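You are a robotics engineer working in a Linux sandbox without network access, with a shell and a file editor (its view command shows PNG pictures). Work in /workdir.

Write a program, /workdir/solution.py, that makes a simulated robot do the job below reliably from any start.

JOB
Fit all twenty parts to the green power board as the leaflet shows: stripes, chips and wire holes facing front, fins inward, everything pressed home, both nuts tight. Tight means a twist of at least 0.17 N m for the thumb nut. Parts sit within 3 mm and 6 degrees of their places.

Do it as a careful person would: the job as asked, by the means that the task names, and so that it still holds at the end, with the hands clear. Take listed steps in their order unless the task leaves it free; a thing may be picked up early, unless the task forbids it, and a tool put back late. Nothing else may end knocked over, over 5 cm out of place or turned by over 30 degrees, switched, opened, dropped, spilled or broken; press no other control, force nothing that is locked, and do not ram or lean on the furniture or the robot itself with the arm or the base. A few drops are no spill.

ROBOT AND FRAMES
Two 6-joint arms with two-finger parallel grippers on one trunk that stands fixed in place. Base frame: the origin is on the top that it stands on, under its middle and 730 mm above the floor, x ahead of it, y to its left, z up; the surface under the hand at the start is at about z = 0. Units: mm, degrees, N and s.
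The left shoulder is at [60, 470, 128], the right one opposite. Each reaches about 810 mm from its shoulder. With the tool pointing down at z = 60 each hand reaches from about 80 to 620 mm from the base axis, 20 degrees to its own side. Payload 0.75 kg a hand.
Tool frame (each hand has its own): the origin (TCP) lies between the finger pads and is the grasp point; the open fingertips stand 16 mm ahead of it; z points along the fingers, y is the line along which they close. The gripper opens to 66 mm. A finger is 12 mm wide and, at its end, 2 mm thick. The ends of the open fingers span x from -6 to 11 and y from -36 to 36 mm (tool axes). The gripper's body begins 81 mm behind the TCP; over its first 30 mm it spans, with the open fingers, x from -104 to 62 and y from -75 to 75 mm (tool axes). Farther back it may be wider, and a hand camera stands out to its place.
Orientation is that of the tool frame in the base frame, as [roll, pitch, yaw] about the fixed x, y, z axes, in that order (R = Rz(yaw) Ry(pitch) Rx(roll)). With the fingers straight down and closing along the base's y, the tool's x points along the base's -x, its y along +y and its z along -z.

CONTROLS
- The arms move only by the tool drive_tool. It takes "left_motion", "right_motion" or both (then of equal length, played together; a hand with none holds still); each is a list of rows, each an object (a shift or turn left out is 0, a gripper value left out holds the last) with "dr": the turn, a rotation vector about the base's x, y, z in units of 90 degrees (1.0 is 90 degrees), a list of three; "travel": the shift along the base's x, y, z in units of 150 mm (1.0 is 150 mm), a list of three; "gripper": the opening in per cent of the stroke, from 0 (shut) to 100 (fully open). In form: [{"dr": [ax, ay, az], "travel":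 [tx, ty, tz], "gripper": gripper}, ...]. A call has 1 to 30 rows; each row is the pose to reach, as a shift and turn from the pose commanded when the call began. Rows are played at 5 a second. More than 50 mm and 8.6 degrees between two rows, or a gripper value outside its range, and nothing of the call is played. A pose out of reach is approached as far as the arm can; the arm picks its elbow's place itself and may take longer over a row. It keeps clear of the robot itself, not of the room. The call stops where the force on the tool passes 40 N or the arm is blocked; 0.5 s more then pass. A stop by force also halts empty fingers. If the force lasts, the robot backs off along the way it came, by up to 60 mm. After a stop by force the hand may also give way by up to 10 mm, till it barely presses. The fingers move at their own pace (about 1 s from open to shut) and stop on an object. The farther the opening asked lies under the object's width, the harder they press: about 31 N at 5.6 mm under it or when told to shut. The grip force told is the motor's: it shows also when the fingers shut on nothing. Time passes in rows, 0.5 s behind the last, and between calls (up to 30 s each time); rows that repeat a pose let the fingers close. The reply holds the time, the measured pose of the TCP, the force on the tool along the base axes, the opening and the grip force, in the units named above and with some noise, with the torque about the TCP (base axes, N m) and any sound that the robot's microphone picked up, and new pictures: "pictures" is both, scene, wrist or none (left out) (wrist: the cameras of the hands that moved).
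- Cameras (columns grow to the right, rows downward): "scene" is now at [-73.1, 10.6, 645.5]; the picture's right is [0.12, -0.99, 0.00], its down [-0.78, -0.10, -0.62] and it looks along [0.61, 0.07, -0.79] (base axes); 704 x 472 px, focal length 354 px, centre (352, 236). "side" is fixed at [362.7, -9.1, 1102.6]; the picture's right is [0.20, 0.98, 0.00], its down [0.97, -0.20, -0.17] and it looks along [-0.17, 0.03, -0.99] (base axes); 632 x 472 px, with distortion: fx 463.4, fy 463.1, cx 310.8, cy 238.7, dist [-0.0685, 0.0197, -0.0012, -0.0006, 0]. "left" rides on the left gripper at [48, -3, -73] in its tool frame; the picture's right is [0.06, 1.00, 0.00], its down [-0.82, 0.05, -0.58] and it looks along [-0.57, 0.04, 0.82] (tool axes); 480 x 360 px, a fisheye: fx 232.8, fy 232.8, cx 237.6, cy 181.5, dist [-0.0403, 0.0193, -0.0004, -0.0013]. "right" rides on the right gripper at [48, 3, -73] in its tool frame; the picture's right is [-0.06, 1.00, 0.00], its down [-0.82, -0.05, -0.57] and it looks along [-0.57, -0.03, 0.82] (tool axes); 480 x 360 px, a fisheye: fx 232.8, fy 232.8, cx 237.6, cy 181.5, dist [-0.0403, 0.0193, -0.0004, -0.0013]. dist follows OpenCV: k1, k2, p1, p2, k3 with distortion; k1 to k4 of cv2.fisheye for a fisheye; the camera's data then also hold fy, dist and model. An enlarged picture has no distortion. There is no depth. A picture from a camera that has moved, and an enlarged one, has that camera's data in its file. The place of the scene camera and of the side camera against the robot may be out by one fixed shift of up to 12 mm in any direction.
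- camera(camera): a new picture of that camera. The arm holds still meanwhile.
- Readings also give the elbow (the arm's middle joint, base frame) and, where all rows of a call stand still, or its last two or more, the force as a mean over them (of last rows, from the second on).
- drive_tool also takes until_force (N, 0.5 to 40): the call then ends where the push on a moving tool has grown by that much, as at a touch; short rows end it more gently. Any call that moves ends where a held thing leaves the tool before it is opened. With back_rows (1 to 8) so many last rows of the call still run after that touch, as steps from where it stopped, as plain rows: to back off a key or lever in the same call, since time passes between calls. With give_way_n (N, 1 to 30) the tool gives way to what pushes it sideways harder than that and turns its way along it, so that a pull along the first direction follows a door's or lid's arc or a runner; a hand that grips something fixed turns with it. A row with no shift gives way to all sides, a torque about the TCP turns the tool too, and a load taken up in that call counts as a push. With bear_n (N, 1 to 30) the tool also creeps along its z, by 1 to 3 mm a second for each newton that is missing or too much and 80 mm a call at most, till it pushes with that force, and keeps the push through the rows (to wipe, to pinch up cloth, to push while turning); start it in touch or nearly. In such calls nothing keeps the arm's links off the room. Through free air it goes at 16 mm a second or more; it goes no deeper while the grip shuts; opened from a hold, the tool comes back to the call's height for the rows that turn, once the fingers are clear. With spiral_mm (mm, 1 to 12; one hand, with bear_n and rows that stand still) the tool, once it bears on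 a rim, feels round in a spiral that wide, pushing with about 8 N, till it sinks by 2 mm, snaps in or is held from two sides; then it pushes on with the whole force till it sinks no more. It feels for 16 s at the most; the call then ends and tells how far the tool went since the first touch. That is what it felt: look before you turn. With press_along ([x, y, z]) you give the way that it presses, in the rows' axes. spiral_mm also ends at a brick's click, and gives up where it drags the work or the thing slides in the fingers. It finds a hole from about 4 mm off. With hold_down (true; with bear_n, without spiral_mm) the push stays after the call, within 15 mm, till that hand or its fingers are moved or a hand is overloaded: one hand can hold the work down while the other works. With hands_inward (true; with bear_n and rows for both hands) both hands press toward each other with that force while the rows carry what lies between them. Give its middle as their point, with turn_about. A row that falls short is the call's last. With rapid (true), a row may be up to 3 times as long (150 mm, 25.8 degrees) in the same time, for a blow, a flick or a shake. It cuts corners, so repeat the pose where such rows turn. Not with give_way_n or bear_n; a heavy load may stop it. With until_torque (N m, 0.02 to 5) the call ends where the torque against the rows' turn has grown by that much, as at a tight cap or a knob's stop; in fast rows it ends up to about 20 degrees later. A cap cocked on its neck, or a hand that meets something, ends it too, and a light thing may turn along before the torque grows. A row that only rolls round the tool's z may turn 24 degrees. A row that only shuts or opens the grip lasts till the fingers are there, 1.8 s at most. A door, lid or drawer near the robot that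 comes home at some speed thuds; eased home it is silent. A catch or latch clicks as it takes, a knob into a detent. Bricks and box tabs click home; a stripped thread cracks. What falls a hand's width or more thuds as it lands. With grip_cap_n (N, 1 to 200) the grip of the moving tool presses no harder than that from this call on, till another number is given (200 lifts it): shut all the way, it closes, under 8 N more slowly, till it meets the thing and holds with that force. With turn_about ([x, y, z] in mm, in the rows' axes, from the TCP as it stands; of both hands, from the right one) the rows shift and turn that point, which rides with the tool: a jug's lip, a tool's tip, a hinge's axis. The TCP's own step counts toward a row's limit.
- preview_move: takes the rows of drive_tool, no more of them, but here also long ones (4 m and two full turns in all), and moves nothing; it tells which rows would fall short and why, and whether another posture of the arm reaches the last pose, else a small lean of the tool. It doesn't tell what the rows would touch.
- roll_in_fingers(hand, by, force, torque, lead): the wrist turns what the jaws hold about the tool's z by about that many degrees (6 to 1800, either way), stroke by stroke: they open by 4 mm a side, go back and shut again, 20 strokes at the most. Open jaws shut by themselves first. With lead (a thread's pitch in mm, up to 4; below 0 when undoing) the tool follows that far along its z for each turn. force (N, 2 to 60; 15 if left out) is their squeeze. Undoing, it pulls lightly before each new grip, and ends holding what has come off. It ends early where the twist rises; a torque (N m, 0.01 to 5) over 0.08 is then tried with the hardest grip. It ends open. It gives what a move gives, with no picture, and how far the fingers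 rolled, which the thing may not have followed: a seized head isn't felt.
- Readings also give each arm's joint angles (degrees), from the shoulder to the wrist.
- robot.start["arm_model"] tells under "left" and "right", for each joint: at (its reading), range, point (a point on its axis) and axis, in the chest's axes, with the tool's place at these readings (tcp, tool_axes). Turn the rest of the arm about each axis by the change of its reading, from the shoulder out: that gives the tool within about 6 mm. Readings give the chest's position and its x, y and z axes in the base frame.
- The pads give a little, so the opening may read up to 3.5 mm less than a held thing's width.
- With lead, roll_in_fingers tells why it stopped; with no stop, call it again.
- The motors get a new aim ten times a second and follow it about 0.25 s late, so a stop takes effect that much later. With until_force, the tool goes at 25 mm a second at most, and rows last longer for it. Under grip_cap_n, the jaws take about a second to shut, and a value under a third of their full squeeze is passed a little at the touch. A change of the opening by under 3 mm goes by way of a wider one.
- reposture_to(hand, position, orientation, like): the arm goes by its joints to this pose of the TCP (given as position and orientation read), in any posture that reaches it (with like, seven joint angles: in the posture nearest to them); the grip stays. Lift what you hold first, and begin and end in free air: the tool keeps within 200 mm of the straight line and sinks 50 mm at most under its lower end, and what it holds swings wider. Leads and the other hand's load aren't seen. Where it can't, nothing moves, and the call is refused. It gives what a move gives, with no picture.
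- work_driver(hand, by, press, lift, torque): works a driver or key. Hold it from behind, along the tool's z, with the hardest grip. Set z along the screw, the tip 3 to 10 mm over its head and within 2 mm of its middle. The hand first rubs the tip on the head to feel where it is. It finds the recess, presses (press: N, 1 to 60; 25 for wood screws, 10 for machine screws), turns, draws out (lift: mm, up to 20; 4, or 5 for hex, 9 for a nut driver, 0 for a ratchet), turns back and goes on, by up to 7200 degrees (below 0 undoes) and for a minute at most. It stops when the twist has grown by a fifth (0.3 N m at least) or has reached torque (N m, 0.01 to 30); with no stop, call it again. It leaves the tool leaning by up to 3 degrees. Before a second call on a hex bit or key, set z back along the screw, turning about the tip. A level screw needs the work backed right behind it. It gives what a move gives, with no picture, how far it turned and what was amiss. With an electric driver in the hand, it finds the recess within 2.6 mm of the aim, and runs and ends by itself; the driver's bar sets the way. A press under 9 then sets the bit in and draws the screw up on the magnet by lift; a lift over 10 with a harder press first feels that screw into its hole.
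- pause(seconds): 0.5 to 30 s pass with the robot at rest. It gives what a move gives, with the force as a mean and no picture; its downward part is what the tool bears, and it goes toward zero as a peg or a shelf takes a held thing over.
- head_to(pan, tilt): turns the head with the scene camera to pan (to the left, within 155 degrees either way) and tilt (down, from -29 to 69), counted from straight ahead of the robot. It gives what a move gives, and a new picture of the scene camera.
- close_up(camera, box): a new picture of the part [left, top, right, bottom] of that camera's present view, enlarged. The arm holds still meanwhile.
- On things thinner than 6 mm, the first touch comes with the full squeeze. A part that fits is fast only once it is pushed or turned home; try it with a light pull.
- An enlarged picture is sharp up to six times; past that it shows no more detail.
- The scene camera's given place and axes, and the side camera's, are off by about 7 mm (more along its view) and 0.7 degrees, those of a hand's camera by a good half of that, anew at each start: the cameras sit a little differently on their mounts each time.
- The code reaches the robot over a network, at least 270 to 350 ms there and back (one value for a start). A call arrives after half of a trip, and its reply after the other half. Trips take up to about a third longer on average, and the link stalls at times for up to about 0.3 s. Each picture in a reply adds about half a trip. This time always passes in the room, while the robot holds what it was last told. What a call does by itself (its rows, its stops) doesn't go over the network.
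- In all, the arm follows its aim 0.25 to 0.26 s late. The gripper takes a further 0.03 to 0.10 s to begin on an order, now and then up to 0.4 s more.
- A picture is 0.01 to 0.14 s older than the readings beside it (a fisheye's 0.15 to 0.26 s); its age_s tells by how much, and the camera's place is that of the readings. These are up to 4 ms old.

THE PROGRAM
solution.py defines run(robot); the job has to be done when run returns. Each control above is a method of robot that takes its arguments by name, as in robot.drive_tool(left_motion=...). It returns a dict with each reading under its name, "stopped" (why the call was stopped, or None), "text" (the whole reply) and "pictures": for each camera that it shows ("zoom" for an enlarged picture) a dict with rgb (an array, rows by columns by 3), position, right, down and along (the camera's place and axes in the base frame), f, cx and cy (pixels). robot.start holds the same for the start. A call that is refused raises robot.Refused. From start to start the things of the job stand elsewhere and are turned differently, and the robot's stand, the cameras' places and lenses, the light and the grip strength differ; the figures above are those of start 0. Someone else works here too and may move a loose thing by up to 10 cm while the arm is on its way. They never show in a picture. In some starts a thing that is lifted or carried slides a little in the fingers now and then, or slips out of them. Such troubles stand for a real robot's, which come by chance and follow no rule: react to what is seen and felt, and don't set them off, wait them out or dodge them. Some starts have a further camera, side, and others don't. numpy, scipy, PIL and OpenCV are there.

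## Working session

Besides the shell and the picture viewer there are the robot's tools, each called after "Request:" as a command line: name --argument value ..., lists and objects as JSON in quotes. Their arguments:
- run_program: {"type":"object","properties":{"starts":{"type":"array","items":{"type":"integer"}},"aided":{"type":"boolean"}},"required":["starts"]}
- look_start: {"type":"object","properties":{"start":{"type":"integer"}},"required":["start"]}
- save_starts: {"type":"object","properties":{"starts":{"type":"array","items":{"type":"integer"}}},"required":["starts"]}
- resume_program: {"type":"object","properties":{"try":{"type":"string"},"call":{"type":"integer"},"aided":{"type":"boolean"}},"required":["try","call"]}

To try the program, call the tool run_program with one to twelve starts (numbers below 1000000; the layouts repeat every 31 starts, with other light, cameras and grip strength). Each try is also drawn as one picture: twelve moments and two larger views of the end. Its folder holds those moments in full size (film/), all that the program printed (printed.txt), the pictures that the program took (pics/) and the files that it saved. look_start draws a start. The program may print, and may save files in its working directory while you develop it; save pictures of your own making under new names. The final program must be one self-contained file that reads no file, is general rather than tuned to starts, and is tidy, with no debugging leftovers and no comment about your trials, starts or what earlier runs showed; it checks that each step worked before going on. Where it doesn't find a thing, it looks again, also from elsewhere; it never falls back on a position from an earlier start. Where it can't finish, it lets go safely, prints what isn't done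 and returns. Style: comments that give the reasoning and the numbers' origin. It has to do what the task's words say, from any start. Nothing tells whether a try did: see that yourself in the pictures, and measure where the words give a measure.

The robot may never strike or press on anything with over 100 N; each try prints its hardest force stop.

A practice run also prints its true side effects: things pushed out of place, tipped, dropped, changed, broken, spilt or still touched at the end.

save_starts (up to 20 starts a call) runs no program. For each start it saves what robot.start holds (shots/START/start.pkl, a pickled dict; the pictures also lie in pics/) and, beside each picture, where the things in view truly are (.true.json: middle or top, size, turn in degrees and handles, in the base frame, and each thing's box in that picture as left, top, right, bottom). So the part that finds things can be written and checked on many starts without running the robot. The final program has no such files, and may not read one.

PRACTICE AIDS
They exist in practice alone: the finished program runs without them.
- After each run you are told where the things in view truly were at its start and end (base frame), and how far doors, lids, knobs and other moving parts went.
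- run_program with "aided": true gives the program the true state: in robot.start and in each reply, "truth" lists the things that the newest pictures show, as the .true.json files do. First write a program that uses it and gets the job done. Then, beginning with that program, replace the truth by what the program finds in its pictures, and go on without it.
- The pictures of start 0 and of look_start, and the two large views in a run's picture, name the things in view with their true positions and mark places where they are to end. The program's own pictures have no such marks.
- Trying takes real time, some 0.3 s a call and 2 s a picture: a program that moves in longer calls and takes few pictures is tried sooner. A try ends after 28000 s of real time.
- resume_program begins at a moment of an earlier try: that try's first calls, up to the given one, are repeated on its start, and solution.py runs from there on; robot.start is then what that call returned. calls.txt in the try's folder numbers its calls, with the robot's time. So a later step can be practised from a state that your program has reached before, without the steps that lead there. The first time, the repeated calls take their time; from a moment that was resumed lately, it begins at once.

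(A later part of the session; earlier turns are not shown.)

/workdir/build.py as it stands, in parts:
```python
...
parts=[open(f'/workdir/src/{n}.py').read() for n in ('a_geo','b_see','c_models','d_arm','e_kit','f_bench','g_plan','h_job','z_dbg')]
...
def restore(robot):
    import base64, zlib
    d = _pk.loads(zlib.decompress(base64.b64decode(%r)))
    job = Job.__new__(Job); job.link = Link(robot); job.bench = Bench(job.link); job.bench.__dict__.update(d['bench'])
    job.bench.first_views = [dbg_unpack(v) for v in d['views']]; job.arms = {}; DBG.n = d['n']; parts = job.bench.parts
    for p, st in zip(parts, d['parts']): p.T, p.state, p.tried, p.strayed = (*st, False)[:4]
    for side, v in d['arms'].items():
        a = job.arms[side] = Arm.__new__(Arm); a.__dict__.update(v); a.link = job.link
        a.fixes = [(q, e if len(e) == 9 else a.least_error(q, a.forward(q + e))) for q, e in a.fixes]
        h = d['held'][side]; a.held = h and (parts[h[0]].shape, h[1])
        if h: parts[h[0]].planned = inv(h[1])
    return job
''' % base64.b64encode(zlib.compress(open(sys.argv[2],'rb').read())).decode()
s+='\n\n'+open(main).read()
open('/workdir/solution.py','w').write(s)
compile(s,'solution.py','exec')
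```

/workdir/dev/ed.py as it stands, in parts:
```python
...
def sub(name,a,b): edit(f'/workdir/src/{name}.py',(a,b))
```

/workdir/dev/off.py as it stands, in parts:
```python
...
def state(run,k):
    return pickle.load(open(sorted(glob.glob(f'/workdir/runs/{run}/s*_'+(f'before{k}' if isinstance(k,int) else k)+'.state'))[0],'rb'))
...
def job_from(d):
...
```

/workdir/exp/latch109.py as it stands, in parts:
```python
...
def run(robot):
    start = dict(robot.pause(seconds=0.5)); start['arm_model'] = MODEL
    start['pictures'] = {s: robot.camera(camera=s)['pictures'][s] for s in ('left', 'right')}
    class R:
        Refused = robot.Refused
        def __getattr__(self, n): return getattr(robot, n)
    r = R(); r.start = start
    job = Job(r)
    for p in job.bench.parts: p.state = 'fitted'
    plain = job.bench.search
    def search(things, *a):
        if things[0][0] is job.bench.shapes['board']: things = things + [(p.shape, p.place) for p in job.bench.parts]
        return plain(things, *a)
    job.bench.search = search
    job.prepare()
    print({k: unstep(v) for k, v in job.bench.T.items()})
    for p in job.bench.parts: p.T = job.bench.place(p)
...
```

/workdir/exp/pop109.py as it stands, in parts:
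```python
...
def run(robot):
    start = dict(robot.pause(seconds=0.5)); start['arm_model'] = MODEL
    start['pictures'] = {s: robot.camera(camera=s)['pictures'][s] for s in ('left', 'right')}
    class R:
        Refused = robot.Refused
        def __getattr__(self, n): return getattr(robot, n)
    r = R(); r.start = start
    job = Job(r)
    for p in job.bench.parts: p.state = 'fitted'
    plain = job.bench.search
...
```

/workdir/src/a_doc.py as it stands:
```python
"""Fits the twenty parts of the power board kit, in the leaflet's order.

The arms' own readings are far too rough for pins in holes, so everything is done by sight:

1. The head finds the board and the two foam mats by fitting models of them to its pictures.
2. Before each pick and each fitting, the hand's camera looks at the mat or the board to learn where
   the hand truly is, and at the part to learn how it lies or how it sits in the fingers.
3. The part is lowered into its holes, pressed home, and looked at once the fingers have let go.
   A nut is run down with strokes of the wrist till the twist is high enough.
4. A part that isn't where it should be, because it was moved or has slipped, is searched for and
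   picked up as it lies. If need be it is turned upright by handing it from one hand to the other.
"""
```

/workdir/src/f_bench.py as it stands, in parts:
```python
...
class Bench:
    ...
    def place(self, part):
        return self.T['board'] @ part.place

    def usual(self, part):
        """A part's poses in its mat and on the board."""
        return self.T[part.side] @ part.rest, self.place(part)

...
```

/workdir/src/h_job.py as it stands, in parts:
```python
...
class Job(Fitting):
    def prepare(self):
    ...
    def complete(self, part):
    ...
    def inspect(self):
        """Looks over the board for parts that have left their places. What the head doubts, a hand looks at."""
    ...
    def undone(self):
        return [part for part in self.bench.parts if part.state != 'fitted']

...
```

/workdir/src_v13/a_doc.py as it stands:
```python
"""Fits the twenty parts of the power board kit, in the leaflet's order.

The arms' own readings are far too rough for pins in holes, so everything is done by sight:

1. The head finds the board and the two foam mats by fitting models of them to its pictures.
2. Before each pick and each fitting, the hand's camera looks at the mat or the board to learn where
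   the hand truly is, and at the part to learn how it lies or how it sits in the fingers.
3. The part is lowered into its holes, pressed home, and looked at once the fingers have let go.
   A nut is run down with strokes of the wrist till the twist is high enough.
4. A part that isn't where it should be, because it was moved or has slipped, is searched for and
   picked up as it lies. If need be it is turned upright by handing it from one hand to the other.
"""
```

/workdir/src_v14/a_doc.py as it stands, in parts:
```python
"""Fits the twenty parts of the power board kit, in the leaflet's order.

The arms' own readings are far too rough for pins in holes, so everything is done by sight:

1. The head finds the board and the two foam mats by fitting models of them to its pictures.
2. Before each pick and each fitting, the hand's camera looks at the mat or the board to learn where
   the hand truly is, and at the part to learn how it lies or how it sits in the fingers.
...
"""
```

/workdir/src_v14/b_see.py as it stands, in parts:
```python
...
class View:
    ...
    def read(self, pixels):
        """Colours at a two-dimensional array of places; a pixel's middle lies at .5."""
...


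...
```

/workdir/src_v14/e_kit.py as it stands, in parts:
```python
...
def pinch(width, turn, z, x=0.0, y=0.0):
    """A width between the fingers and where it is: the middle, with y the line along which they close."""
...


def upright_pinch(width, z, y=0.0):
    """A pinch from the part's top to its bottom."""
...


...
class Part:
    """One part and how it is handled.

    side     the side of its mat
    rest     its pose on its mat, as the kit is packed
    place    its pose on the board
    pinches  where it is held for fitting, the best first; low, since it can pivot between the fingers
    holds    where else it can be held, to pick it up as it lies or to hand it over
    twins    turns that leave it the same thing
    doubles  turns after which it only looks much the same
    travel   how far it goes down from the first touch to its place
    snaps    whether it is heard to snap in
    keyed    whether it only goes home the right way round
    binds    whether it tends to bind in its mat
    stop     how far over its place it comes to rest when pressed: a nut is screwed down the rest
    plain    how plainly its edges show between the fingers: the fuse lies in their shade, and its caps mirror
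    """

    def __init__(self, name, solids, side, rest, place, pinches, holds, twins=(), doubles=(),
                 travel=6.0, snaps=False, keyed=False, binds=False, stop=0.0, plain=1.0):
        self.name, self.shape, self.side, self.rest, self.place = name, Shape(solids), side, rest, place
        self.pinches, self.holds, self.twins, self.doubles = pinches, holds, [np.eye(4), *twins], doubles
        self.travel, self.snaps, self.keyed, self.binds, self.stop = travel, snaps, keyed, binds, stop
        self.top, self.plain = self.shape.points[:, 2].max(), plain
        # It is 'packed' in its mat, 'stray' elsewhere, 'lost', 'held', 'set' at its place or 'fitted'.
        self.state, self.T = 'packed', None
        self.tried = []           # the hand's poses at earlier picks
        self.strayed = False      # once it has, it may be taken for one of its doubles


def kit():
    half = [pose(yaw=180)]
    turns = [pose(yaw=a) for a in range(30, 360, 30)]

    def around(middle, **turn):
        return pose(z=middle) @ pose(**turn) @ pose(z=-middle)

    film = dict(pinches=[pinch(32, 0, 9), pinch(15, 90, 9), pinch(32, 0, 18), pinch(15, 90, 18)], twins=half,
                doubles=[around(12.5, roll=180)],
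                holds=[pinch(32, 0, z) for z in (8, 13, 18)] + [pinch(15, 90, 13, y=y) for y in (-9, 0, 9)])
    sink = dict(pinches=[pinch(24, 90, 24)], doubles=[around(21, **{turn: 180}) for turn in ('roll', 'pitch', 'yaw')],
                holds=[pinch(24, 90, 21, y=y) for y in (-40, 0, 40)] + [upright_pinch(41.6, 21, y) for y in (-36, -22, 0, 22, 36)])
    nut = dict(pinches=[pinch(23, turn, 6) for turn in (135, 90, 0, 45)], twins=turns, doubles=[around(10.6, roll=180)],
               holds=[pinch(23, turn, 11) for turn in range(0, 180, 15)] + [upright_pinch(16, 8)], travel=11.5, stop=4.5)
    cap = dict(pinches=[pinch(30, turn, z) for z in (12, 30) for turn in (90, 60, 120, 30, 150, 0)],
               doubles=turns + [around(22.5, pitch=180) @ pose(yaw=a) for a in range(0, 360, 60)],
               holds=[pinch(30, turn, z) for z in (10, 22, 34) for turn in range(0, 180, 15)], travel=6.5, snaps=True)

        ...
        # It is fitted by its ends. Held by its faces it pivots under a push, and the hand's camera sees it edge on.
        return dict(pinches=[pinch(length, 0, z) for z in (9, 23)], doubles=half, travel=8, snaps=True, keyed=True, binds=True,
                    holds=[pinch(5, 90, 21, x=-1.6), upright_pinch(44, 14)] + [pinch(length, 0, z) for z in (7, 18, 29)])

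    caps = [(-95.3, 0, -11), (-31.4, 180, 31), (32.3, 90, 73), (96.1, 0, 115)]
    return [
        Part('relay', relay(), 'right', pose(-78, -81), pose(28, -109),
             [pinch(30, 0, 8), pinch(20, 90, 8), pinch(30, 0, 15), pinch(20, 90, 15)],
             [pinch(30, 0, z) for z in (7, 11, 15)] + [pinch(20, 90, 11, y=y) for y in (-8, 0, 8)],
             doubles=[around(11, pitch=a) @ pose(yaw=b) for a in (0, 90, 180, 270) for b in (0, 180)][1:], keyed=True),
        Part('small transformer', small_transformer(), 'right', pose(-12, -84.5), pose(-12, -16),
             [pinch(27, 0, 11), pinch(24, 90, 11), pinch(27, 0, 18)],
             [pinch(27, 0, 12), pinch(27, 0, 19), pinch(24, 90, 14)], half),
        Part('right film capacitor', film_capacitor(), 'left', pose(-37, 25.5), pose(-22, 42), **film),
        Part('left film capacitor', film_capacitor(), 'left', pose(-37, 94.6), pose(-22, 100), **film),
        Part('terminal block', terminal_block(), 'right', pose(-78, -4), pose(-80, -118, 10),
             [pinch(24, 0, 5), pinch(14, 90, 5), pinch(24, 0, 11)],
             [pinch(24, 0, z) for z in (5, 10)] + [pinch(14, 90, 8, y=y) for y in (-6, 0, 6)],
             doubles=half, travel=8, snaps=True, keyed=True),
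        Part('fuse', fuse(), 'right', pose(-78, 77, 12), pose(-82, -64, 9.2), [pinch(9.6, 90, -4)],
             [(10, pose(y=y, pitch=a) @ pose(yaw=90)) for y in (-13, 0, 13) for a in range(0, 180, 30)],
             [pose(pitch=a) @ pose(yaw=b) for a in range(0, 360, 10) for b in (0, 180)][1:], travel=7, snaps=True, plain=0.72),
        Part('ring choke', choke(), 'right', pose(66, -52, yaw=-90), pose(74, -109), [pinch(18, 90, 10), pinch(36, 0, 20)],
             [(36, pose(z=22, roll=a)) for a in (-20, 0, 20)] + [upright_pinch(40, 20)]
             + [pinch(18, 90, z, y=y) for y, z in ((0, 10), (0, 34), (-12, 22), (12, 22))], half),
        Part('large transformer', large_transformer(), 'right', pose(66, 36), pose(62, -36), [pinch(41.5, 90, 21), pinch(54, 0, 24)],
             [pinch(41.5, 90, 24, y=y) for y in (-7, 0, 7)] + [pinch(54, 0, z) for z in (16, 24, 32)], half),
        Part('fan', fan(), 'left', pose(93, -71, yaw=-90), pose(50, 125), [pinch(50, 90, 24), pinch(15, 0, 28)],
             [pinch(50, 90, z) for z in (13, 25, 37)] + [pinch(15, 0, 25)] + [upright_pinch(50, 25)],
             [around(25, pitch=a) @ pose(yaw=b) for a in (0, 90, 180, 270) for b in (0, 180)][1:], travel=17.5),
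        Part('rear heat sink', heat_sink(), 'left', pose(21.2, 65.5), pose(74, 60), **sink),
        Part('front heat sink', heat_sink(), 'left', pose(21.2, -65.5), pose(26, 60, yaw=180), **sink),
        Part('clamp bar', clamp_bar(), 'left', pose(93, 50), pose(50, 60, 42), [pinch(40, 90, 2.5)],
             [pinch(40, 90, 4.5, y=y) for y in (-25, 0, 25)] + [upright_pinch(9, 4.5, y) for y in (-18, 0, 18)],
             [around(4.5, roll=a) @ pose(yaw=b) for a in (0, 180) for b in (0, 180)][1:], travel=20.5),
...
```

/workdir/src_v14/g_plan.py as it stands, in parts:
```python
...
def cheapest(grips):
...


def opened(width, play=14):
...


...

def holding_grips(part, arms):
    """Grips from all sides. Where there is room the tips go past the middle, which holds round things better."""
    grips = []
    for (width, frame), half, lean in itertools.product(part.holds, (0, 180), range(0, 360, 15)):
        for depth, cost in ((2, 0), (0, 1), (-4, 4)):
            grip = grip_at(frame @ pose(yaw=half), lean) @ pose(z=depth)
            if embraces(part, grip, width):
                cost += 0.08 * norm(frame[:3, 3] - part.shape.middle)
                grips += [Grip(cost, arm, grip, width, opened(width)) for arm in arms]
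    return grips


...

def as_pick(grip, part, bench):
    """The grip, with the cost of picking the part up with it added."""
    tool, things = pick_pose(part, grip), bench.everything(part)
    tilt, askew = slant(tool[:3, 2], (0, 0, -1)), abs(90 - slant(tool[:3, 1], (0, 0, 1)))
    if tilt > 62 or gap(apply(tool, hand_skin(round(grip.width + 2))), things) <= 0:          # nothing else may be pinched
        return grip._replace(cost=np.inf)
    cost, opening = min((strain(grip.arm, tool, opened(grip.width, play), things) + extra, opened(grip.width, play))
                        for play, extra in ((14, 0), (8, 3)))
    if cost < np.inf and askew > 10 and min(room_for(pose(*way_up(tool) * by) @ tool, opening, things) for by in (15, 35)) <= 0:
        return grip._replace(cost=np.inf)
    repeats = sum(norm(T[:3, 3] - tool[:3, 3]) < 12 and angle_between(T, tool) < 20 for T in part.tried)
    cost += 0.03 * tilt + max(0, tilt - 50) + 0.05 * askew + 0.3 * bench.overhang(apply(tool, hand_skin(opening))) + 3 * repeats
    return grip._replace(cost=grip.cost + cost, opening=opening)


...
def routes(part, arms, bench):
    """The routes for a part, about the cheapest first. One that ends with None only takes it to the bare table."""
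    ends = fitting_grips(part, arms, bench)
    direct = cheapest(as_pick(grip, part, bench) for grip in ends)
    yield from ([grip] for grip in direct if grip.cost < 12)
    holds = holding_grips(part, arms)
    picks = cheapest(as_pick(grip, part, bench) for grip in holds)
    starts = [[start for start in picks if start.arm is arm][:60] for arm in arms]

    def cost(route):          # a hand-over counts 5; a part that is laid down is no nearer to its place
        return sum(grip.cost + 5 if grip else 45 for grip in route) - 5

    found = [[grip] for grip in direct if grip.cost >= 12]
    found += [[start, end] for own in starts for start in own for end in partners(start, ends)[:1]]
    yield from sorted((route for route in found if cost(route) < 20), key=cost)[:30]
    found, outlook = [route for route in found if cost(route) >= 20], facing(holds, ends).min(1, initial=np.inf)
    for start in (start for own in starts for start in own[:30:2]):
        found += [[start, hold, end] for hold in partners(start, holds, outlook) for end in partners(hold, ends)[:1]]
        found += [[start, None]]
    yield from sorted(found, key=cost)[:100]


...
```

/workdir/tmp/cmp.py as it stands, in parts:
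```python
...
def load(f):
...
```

```bash
cd /workdir && cat dev/ed.py | head -12 && cd dev && python - <<'E'
from ed import *
sub('e_kit', """    holds    where else it can be held, to pick it up as it lies or to hand it over
""", """    holds    where else it can be held, to pick it up as it lies or to hand it over
    spares   poorer holds, near its pins or on a narrow edge, for when it lies hemmed in
""")
sub('e_kit', "pinches, holds, twins=(), doubles=(),\n", "pinches, holds, twins=(), doubles=(), spares=(),\n")
sub('e_kit', "self.top, self.plain = self.shape.points[:, 2].max(), plain", "self.top, self.plain, self.spares = self.shape.points[:, 2].max(), plain, spares")
sub('e_kit', "                doubles=[around(12.5, roll=180)],\n", "                doubles=[around(12.5, roll=180)], spares=[upright_pinch(25, 12.5)],\n")
sub('e_kit', "for y in (-8, 0, 8)],\n             doubles=", "for y in (-8, 0, 8)],\n             spares=[upright_pinch(22, 11)],\n             doubles=")
sub('e_kit', "[pinch(27, 0, 12), pinch(27, 0, 19), pinch(24, 90, 14)], half),", "[pinch(27, 0, 12), pinch(27, 0, 19), pinch(24, 90, 14)], half,\n             spares=[upright_pinch(25, 12.5)] + [pinch(12.2, 90, z, y=y) for y in (-10, 10) for z in (14, 21)]),")
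sub('e_kit', "[pinch(54, 0, z) for z in (16, 24, 32)], half),", "[pinch(54, 0, z) for z in (16, 24, 32)], half,\n             spares=[upright_pinch(44, 22, y) for y in (-12, 0, 12)]\n             + [pinch(21.4, 90, z, y=y) for y in (-19, 19) for z in (16, 24, 34)]),")
sub('g_plan', "def holding_grips(part, arms):", "def holding_grips(part, holds, arms):")
sub('g_plan', "itertools.product(part.holds, (0, 180), range(0, 360, 15))", "itertools.product(holds, (0, 180), range(0, 360, 15))")
sub('g_plan', '''def as_pick(grip, part, bench):
    """The grip, with the cost of picking the part up with it added."""''', '''def as_pick(grip, part, bench, plays=((14, 0), (8, 3))):
    """The grip, with the cost of picking the part up with it added. `plays` pairs spare openings with their costs."""''')
sub('g_plan', """opened(grip.width, play))
                        for play, extra in ((14, 0), (8, 3)))""", """opened(grip.width, play))
                        for play, extra in plays)""")
sub('g_plan', """    holds = holding_grips(part, arms)
    picks = cheapest(as_pick(grip, part, bench) for grip in holds)
""", """    holds = holding_grips(part, part.holds, arms)
    picks = cheapest(as_pick(grip, part, bench) for grip in holds)
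    if not picks:          # it is hemmed in: it is taken by whatever sticks out, or with the fingers barely open
        picks = cheapest(as_pick(grip, part, bench, ((12, 0), (8, 3), (4, 10)))
                         for grip in holds + holding_grips(part, part.spares, arms))
""")
E
cd .. && python - <<'E'
import pickle
t=open('exp/latch109.py').read()
t=t[:t.index("    for p in job.bench.parts: p.state")]+'''    parts = job.bench.parts
    for p in parts[:7]: p.state = 'fitted'
    parts[7].state = 'lost'
    plain = job.bench.search
    def search(things, *a):
        if things[0][0] is job.bench.shapes['board']: things = things + [(p.shape, p.place) for p in parts[:7]]
        return plain(things, *a)
    job.bench.search = search
    job.prepare()
    for p in parts[:7]: p.T = job.bench.place(p)
    parts[7].T = job.bench.usual(parts[7])[0]
    plain_route = job.choose_route
    def choose(part):
        try: return plain_route(part)
        except Trouble: raise SystemError('no grip')
    job.choose_route = choose
    try:
        job.complete(parts[7]); job.inspect()
    except (SystemError, Trouble) as e: print('ended', e)
    print([p.name for p in job.undone()][:2])
'''
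open('exp/res57.py','w').write(t)
E
head -c 600 exp/res57.py; python build.py exp/res57.py; awk '$1>=248 && $1<=256' runs/053_start57/calls.txt
```

```text
def edit(f,*pairs):
    s=open(f).read()
    for a,b in pairs:
        assert s.count(a)==1,(f,a,s.count(a))
        s=s.replace(a,b)
    open(f,'w').write(s)
def between(f,a,b,new):
    s=open(f).read(); i=s.index(a); j=s.index(b,i); open(f,'w').write(s[:i]+new+s[j:])
def sub(name,a,b): edit(f'/workdir/src/{name}.py',(a,b))

MODEL = {'left': {'at': [18.85, 3.45, 0.0, 82.0, 0.07, 95.19, 18.78], 'range': [[-175.0, 175.0], [-104.0, 70.0], [0.0, 0.0], [2.0, 178.0], [-175.0, 175.0], [-105.0, 126.0], [-175.0, 175.0]], 'point': [[60.0, 470.0, -48.0], [60.0, 470.0, 0.0], [60.0, 470.0, 0.0], [133.4, 445.0, 295.9], [322.0, 380.6, 311.7], [416.4, 348.4, 319.7], [415.2, 348.6, 214.9]], 'axis': [[0.0, 0.0, -1.0], [0.323, 0.9464, 0.0], [0.0, 0.0, 0.0], [0.323, 0.9464, 0.0], [-0.9434, 0.322, -0.0792], [0.3231, 0.9464, -0.0012], [0.0112, -0.0026, 0.9999]], 'slides': [False, False, False, False, False, False, False], 'tcp': [414.248 409.5 s drive_tool
249 411.6 s drive_tool
250 412.0 s close_up
251 414.3 s drive_tool
252 416.8 s drive_tool
253 417.9 s reposture_to
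254 422.4 s drive_tool
255 422.9 s close_up
256 423.8 s close_up
```

Request:
save_starts --starts '[57]'

```text
shots/57: start.pkl, pics/000_scene.true.json, pics/000_right.true.json, pics/000_left.true.json, pics/000_side.true.json
```

```bash
cd /workdir && python - <<'E'
import pickle,re
m=pickle.load(open('shots/57/start.pkl','rb'))['arm_model']
t=open('exp/res57.py').read()
t=re.sub(r'MODEL = .*\n', lambda _: 'MODEL = %r\n' % (m,), t, count=1)
open('exp/res57.py','w').write(t)
E
python build.py exp/res57.py; cd dev; timeout 100 python - <<'E'
from off import *
import time
job=job_from(state('047_start85','stray9')); b=job.bench; arms=list(job.arms.values())
for k in (0,1,2,7):
    p=b.parts[k]; print(p.name, len(holding_grips(p,p.holds,arms)), len(holding_grips(p,p.spares,arms)))
t=time.time(); print([[g and (g.arm.side,round(g.cost,1),g.width) for g in r] for r in itertools.islice(routes(b.parts[9],arms,b),3)], time.time()-t)
E
```

```text
relay 1728 216
small transformer 864 392
right film capacitor 1728 232
large transformer 1728 932
[] 12.63953709602356
```

Request:
resume_program --try "053_start57" --call 254

```text
start 57: the program ran to its end; ended at 675 s after 122 calls; force stops 0; side effects: none; picture: runs/055_start57/film.png
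truly, at the start (base frame, mm): transistor heat sink middle [323.0, 434.0, 32.0], turned -86.0 degrees; transistor heat sink middle [332.0, 303.0, 32.0], turned -86.0 degrees; cooling fan middle [402.0, 303.0, 39.0], turned 4.0 degrees; clamp bar middle [393.0, 423.0, 19.0], turned -86.0 degrees; film capacitor middle [260.0, 458.0, 24.0], turned -86.0 degrees; film capacitor middle [265.0, 389.0, 24.0], turned -86.0 degrees; large transformer middle [376.0, -249.0, 33.0], turned -79.0 degrees; small transformer middle [323.0, -382.0, 24.0], turned -79.0 degrees; ring choke middle [393.0, -335.0, 31.0], turned 11.0 degrees; relay middle [258.0, -392.0, 22.0], turned -79.0 degrees; thumb nut middle [270.0, 325.0, 22.0], turned -86.0 degrees; thumb nut middle [274.0, 265.0, 22.0], turned -86.0 degrees; striped capacitor middle [199.0, 455.0, 34.0], turned -86.0 degrees; striped capacitor middle [204.0, 391.0, 34.0], turned 4.0 degrees; striped capacitor middle [208.0, 328.0, 34.0], turned 94.0 degrees; striped capacitor middle [213.0, 264.0, 34.0], turned -86.0 degrees
truly, at the end (base frame, mm): transistor heat sink middle [323.0, 434.0, 32.0], turned -86.0 degrees; transistor heat sink middle [332.0, 303.0, 32.0], turned -86.0 degrees; cooling fan middle [402.0, 303.0, 39.0], turned 4.0 degrees; clamp bar middle [393.0, 423.0, 19.0], turned -86.0 degrees; film capacitor middle [338.0, 120.0, 32.0], turned -90.0 degrees; film capacitor middle [338.0, 62.0, 32.0], turned -90.0 degrees; large transformer middle [422.0, -16.0, 41.0], turned -90.0 degrees; small transformer middle [348.0, 4.0, 32.0], turned -89.0 degrees; ring choke middle [434.0, -89.0, 39.0], turned 89.0 degrees; relay middle [388.0, -89.0, 30.0], turned -90.0 degrees; thumb nut middle [270.0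, 325.0, 22.0], turned -86.0 degrees; thumb nut middle [274.0, 265.0, 22.0], turned -86.0 degrees; striped capacitor middle [199.0, 455.0, 34.0], turned -86.0 degrees; striped capacitor middle [204.0, 391.0, 34.0], turned 4.0 degrees; striped capacitor middle [208.0, 328.0, 34.0], turned 94.0 degrees; striped capacitor middle [213.0, 264.0, 34.0], turned -86.0 degrees
['fan', 'rear heat sink']
```

```bash
cd /workdir && grep -E "TROUBLE|FOUND|GRIP|RESULT|shut| hold |DOUBT" runs/055_start57/log.txt | sed -E 's/\[ +/[/g; s/  +/ /g' | cut -c1-200; python tidy.py; diff runs/048_start24/solution.py solution.py
```

```text
55 535s FOUND large transformer stray [356.36 -163.99 34.65 -93.4 39.52 -85.02]
55 535s GRIP large transformer [('right', 0.8, 44, [-1, 2, 22, -16, 119, -119]), ('left', 4.3, 41.5, [0, 0, 21, -17, -17, -89])]
77 602s shut [-0.63 0.51 -0.18 0.84 -0.1 0.27] width 44 44.1
81 610s hold [1.47 -0.35 -4.95 1.04 -2.63 -2.33]
90 625s shut [0.34 -0.4 1.57 -0.03 -0.07 -0.13] width 41.5 41.1
95 635s hold [-1.09 -0. -1.11 0.04 0.15 0.27]
100 645s hold [-0.84 0. -1.15 0.17 0.08 0.26]
105 650s hold [-0.82 0.01 -1.24 0.01 -0.06 0.29]
116 667s RESULT large transformer q0.86 [0.35 -0.28 -0.38 0.81 0.41 0.24]
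unused: ['_', '__init__', 'run']
undefined: []
2310 lines; longest 135 ; over 135: []
[]
1280a1281
>     spares   poorer holds, near its pins or on a narrow edge, for when it lies hemmed in
1291c1292
<     def __init__(self, name, solids, side, rest, place, pinches, holds, twins=(), doubles=(),
---
>     def __init__(self, name, solids, side, rest, place, pinches, holds, twins=(), doubles=(), spares=(),
1296c1297
<         self.top, self.plain = self.shape.points[:, 2].max(), plain
---
>         self.top, self.plain, self.spares = self.shape.points[:, 2].max(), plain, spares
1311c1312
<                 doubles=[around(12.5, roll=180)],
---
>                 doubles=[around(12.5, roll=180)], spares=[upright_pinch(25, 12.5)],
1330a1332
>              spares=[upright_pinch(22, 11)],
1334c1336,1337
<              [pinch(27, 0, 12), pinch(27, 0, 19), pinch(24, 90, 14)], half),
---
>              [pinch(27, 0, 12), pinch(27, 0, 19), pinch(24, 90, 14)], half,
>              spares=[upright_pinch(25, 12.5)] + [pinch(12.2, 90, z, y=y) for y in (-10, 10) for z in (14, 21)]),
1348c1351,1353
<              [pinch(41.5, 90, 24, y=y) for y in (-7, 0, 7)] + [pinch(54, 0, z) for z in (16, 24, 32)], half),
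---
>              [pinch(41.5, 90, 24, y=y) for y in (-7, 0, 7)] + [pinch(54, 0, z) for z in (16, 24, 32)], half,
>              spares=[upright_pinch(44, 22, y) for y in (-12, 0, 12)]
>              + [pinch(21.4, 90, z, y=y) for y in (-19, 19) for z in (16, 24, 34)]),
1555c1560
< def holding_grips(part, arms):
---
> def holding_grips(part, holds, arms):
1558c1563
<     for (width, frame), half, lean in itertools.product(part.holds, (0, 180), range(0, 360, 15)):
---
>     for (width, frame), half, lean in itertools.product(holds, (0, 180), range(0, 360, 15)):
1582,1583c1587,1588
< def as_pick(grip, part, bench):
<     """The grip, with the cost of picking the part up with it added."""
---
> def as_pick(grip, part, bench, plays=((14, 0), (8, 3))):
>     """The grip, with the cost of picking the part up with it added. `plays` pairs spare openings with their costs."""
1589c1594
<                         for play, extra in ((14, 0), (8, 3)))
---
>                         for play, extra in plays)
1633c1638
<     holds = holding_grips(part, arms)
---
>     holds = holding_grips(part, part.holds, arms)
1634a1640,1642
>     if not picks:          # it is hemmed in: it is taken by whatever sticks out, or with the fingers barely open
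>         picks = cheapest(as_pick(grip, part, bench, ((12, 0), (8, 3), (4, 10)))
>                          for grip in holds + holding_grips(part, part.spares, arms))
```

```bash
cd /workdir && cp -r src src_v15 && cp solution.py tmp/solution_v15.py && python -c "import solution" && grep -c DBG solution.py
```

```text
0
```

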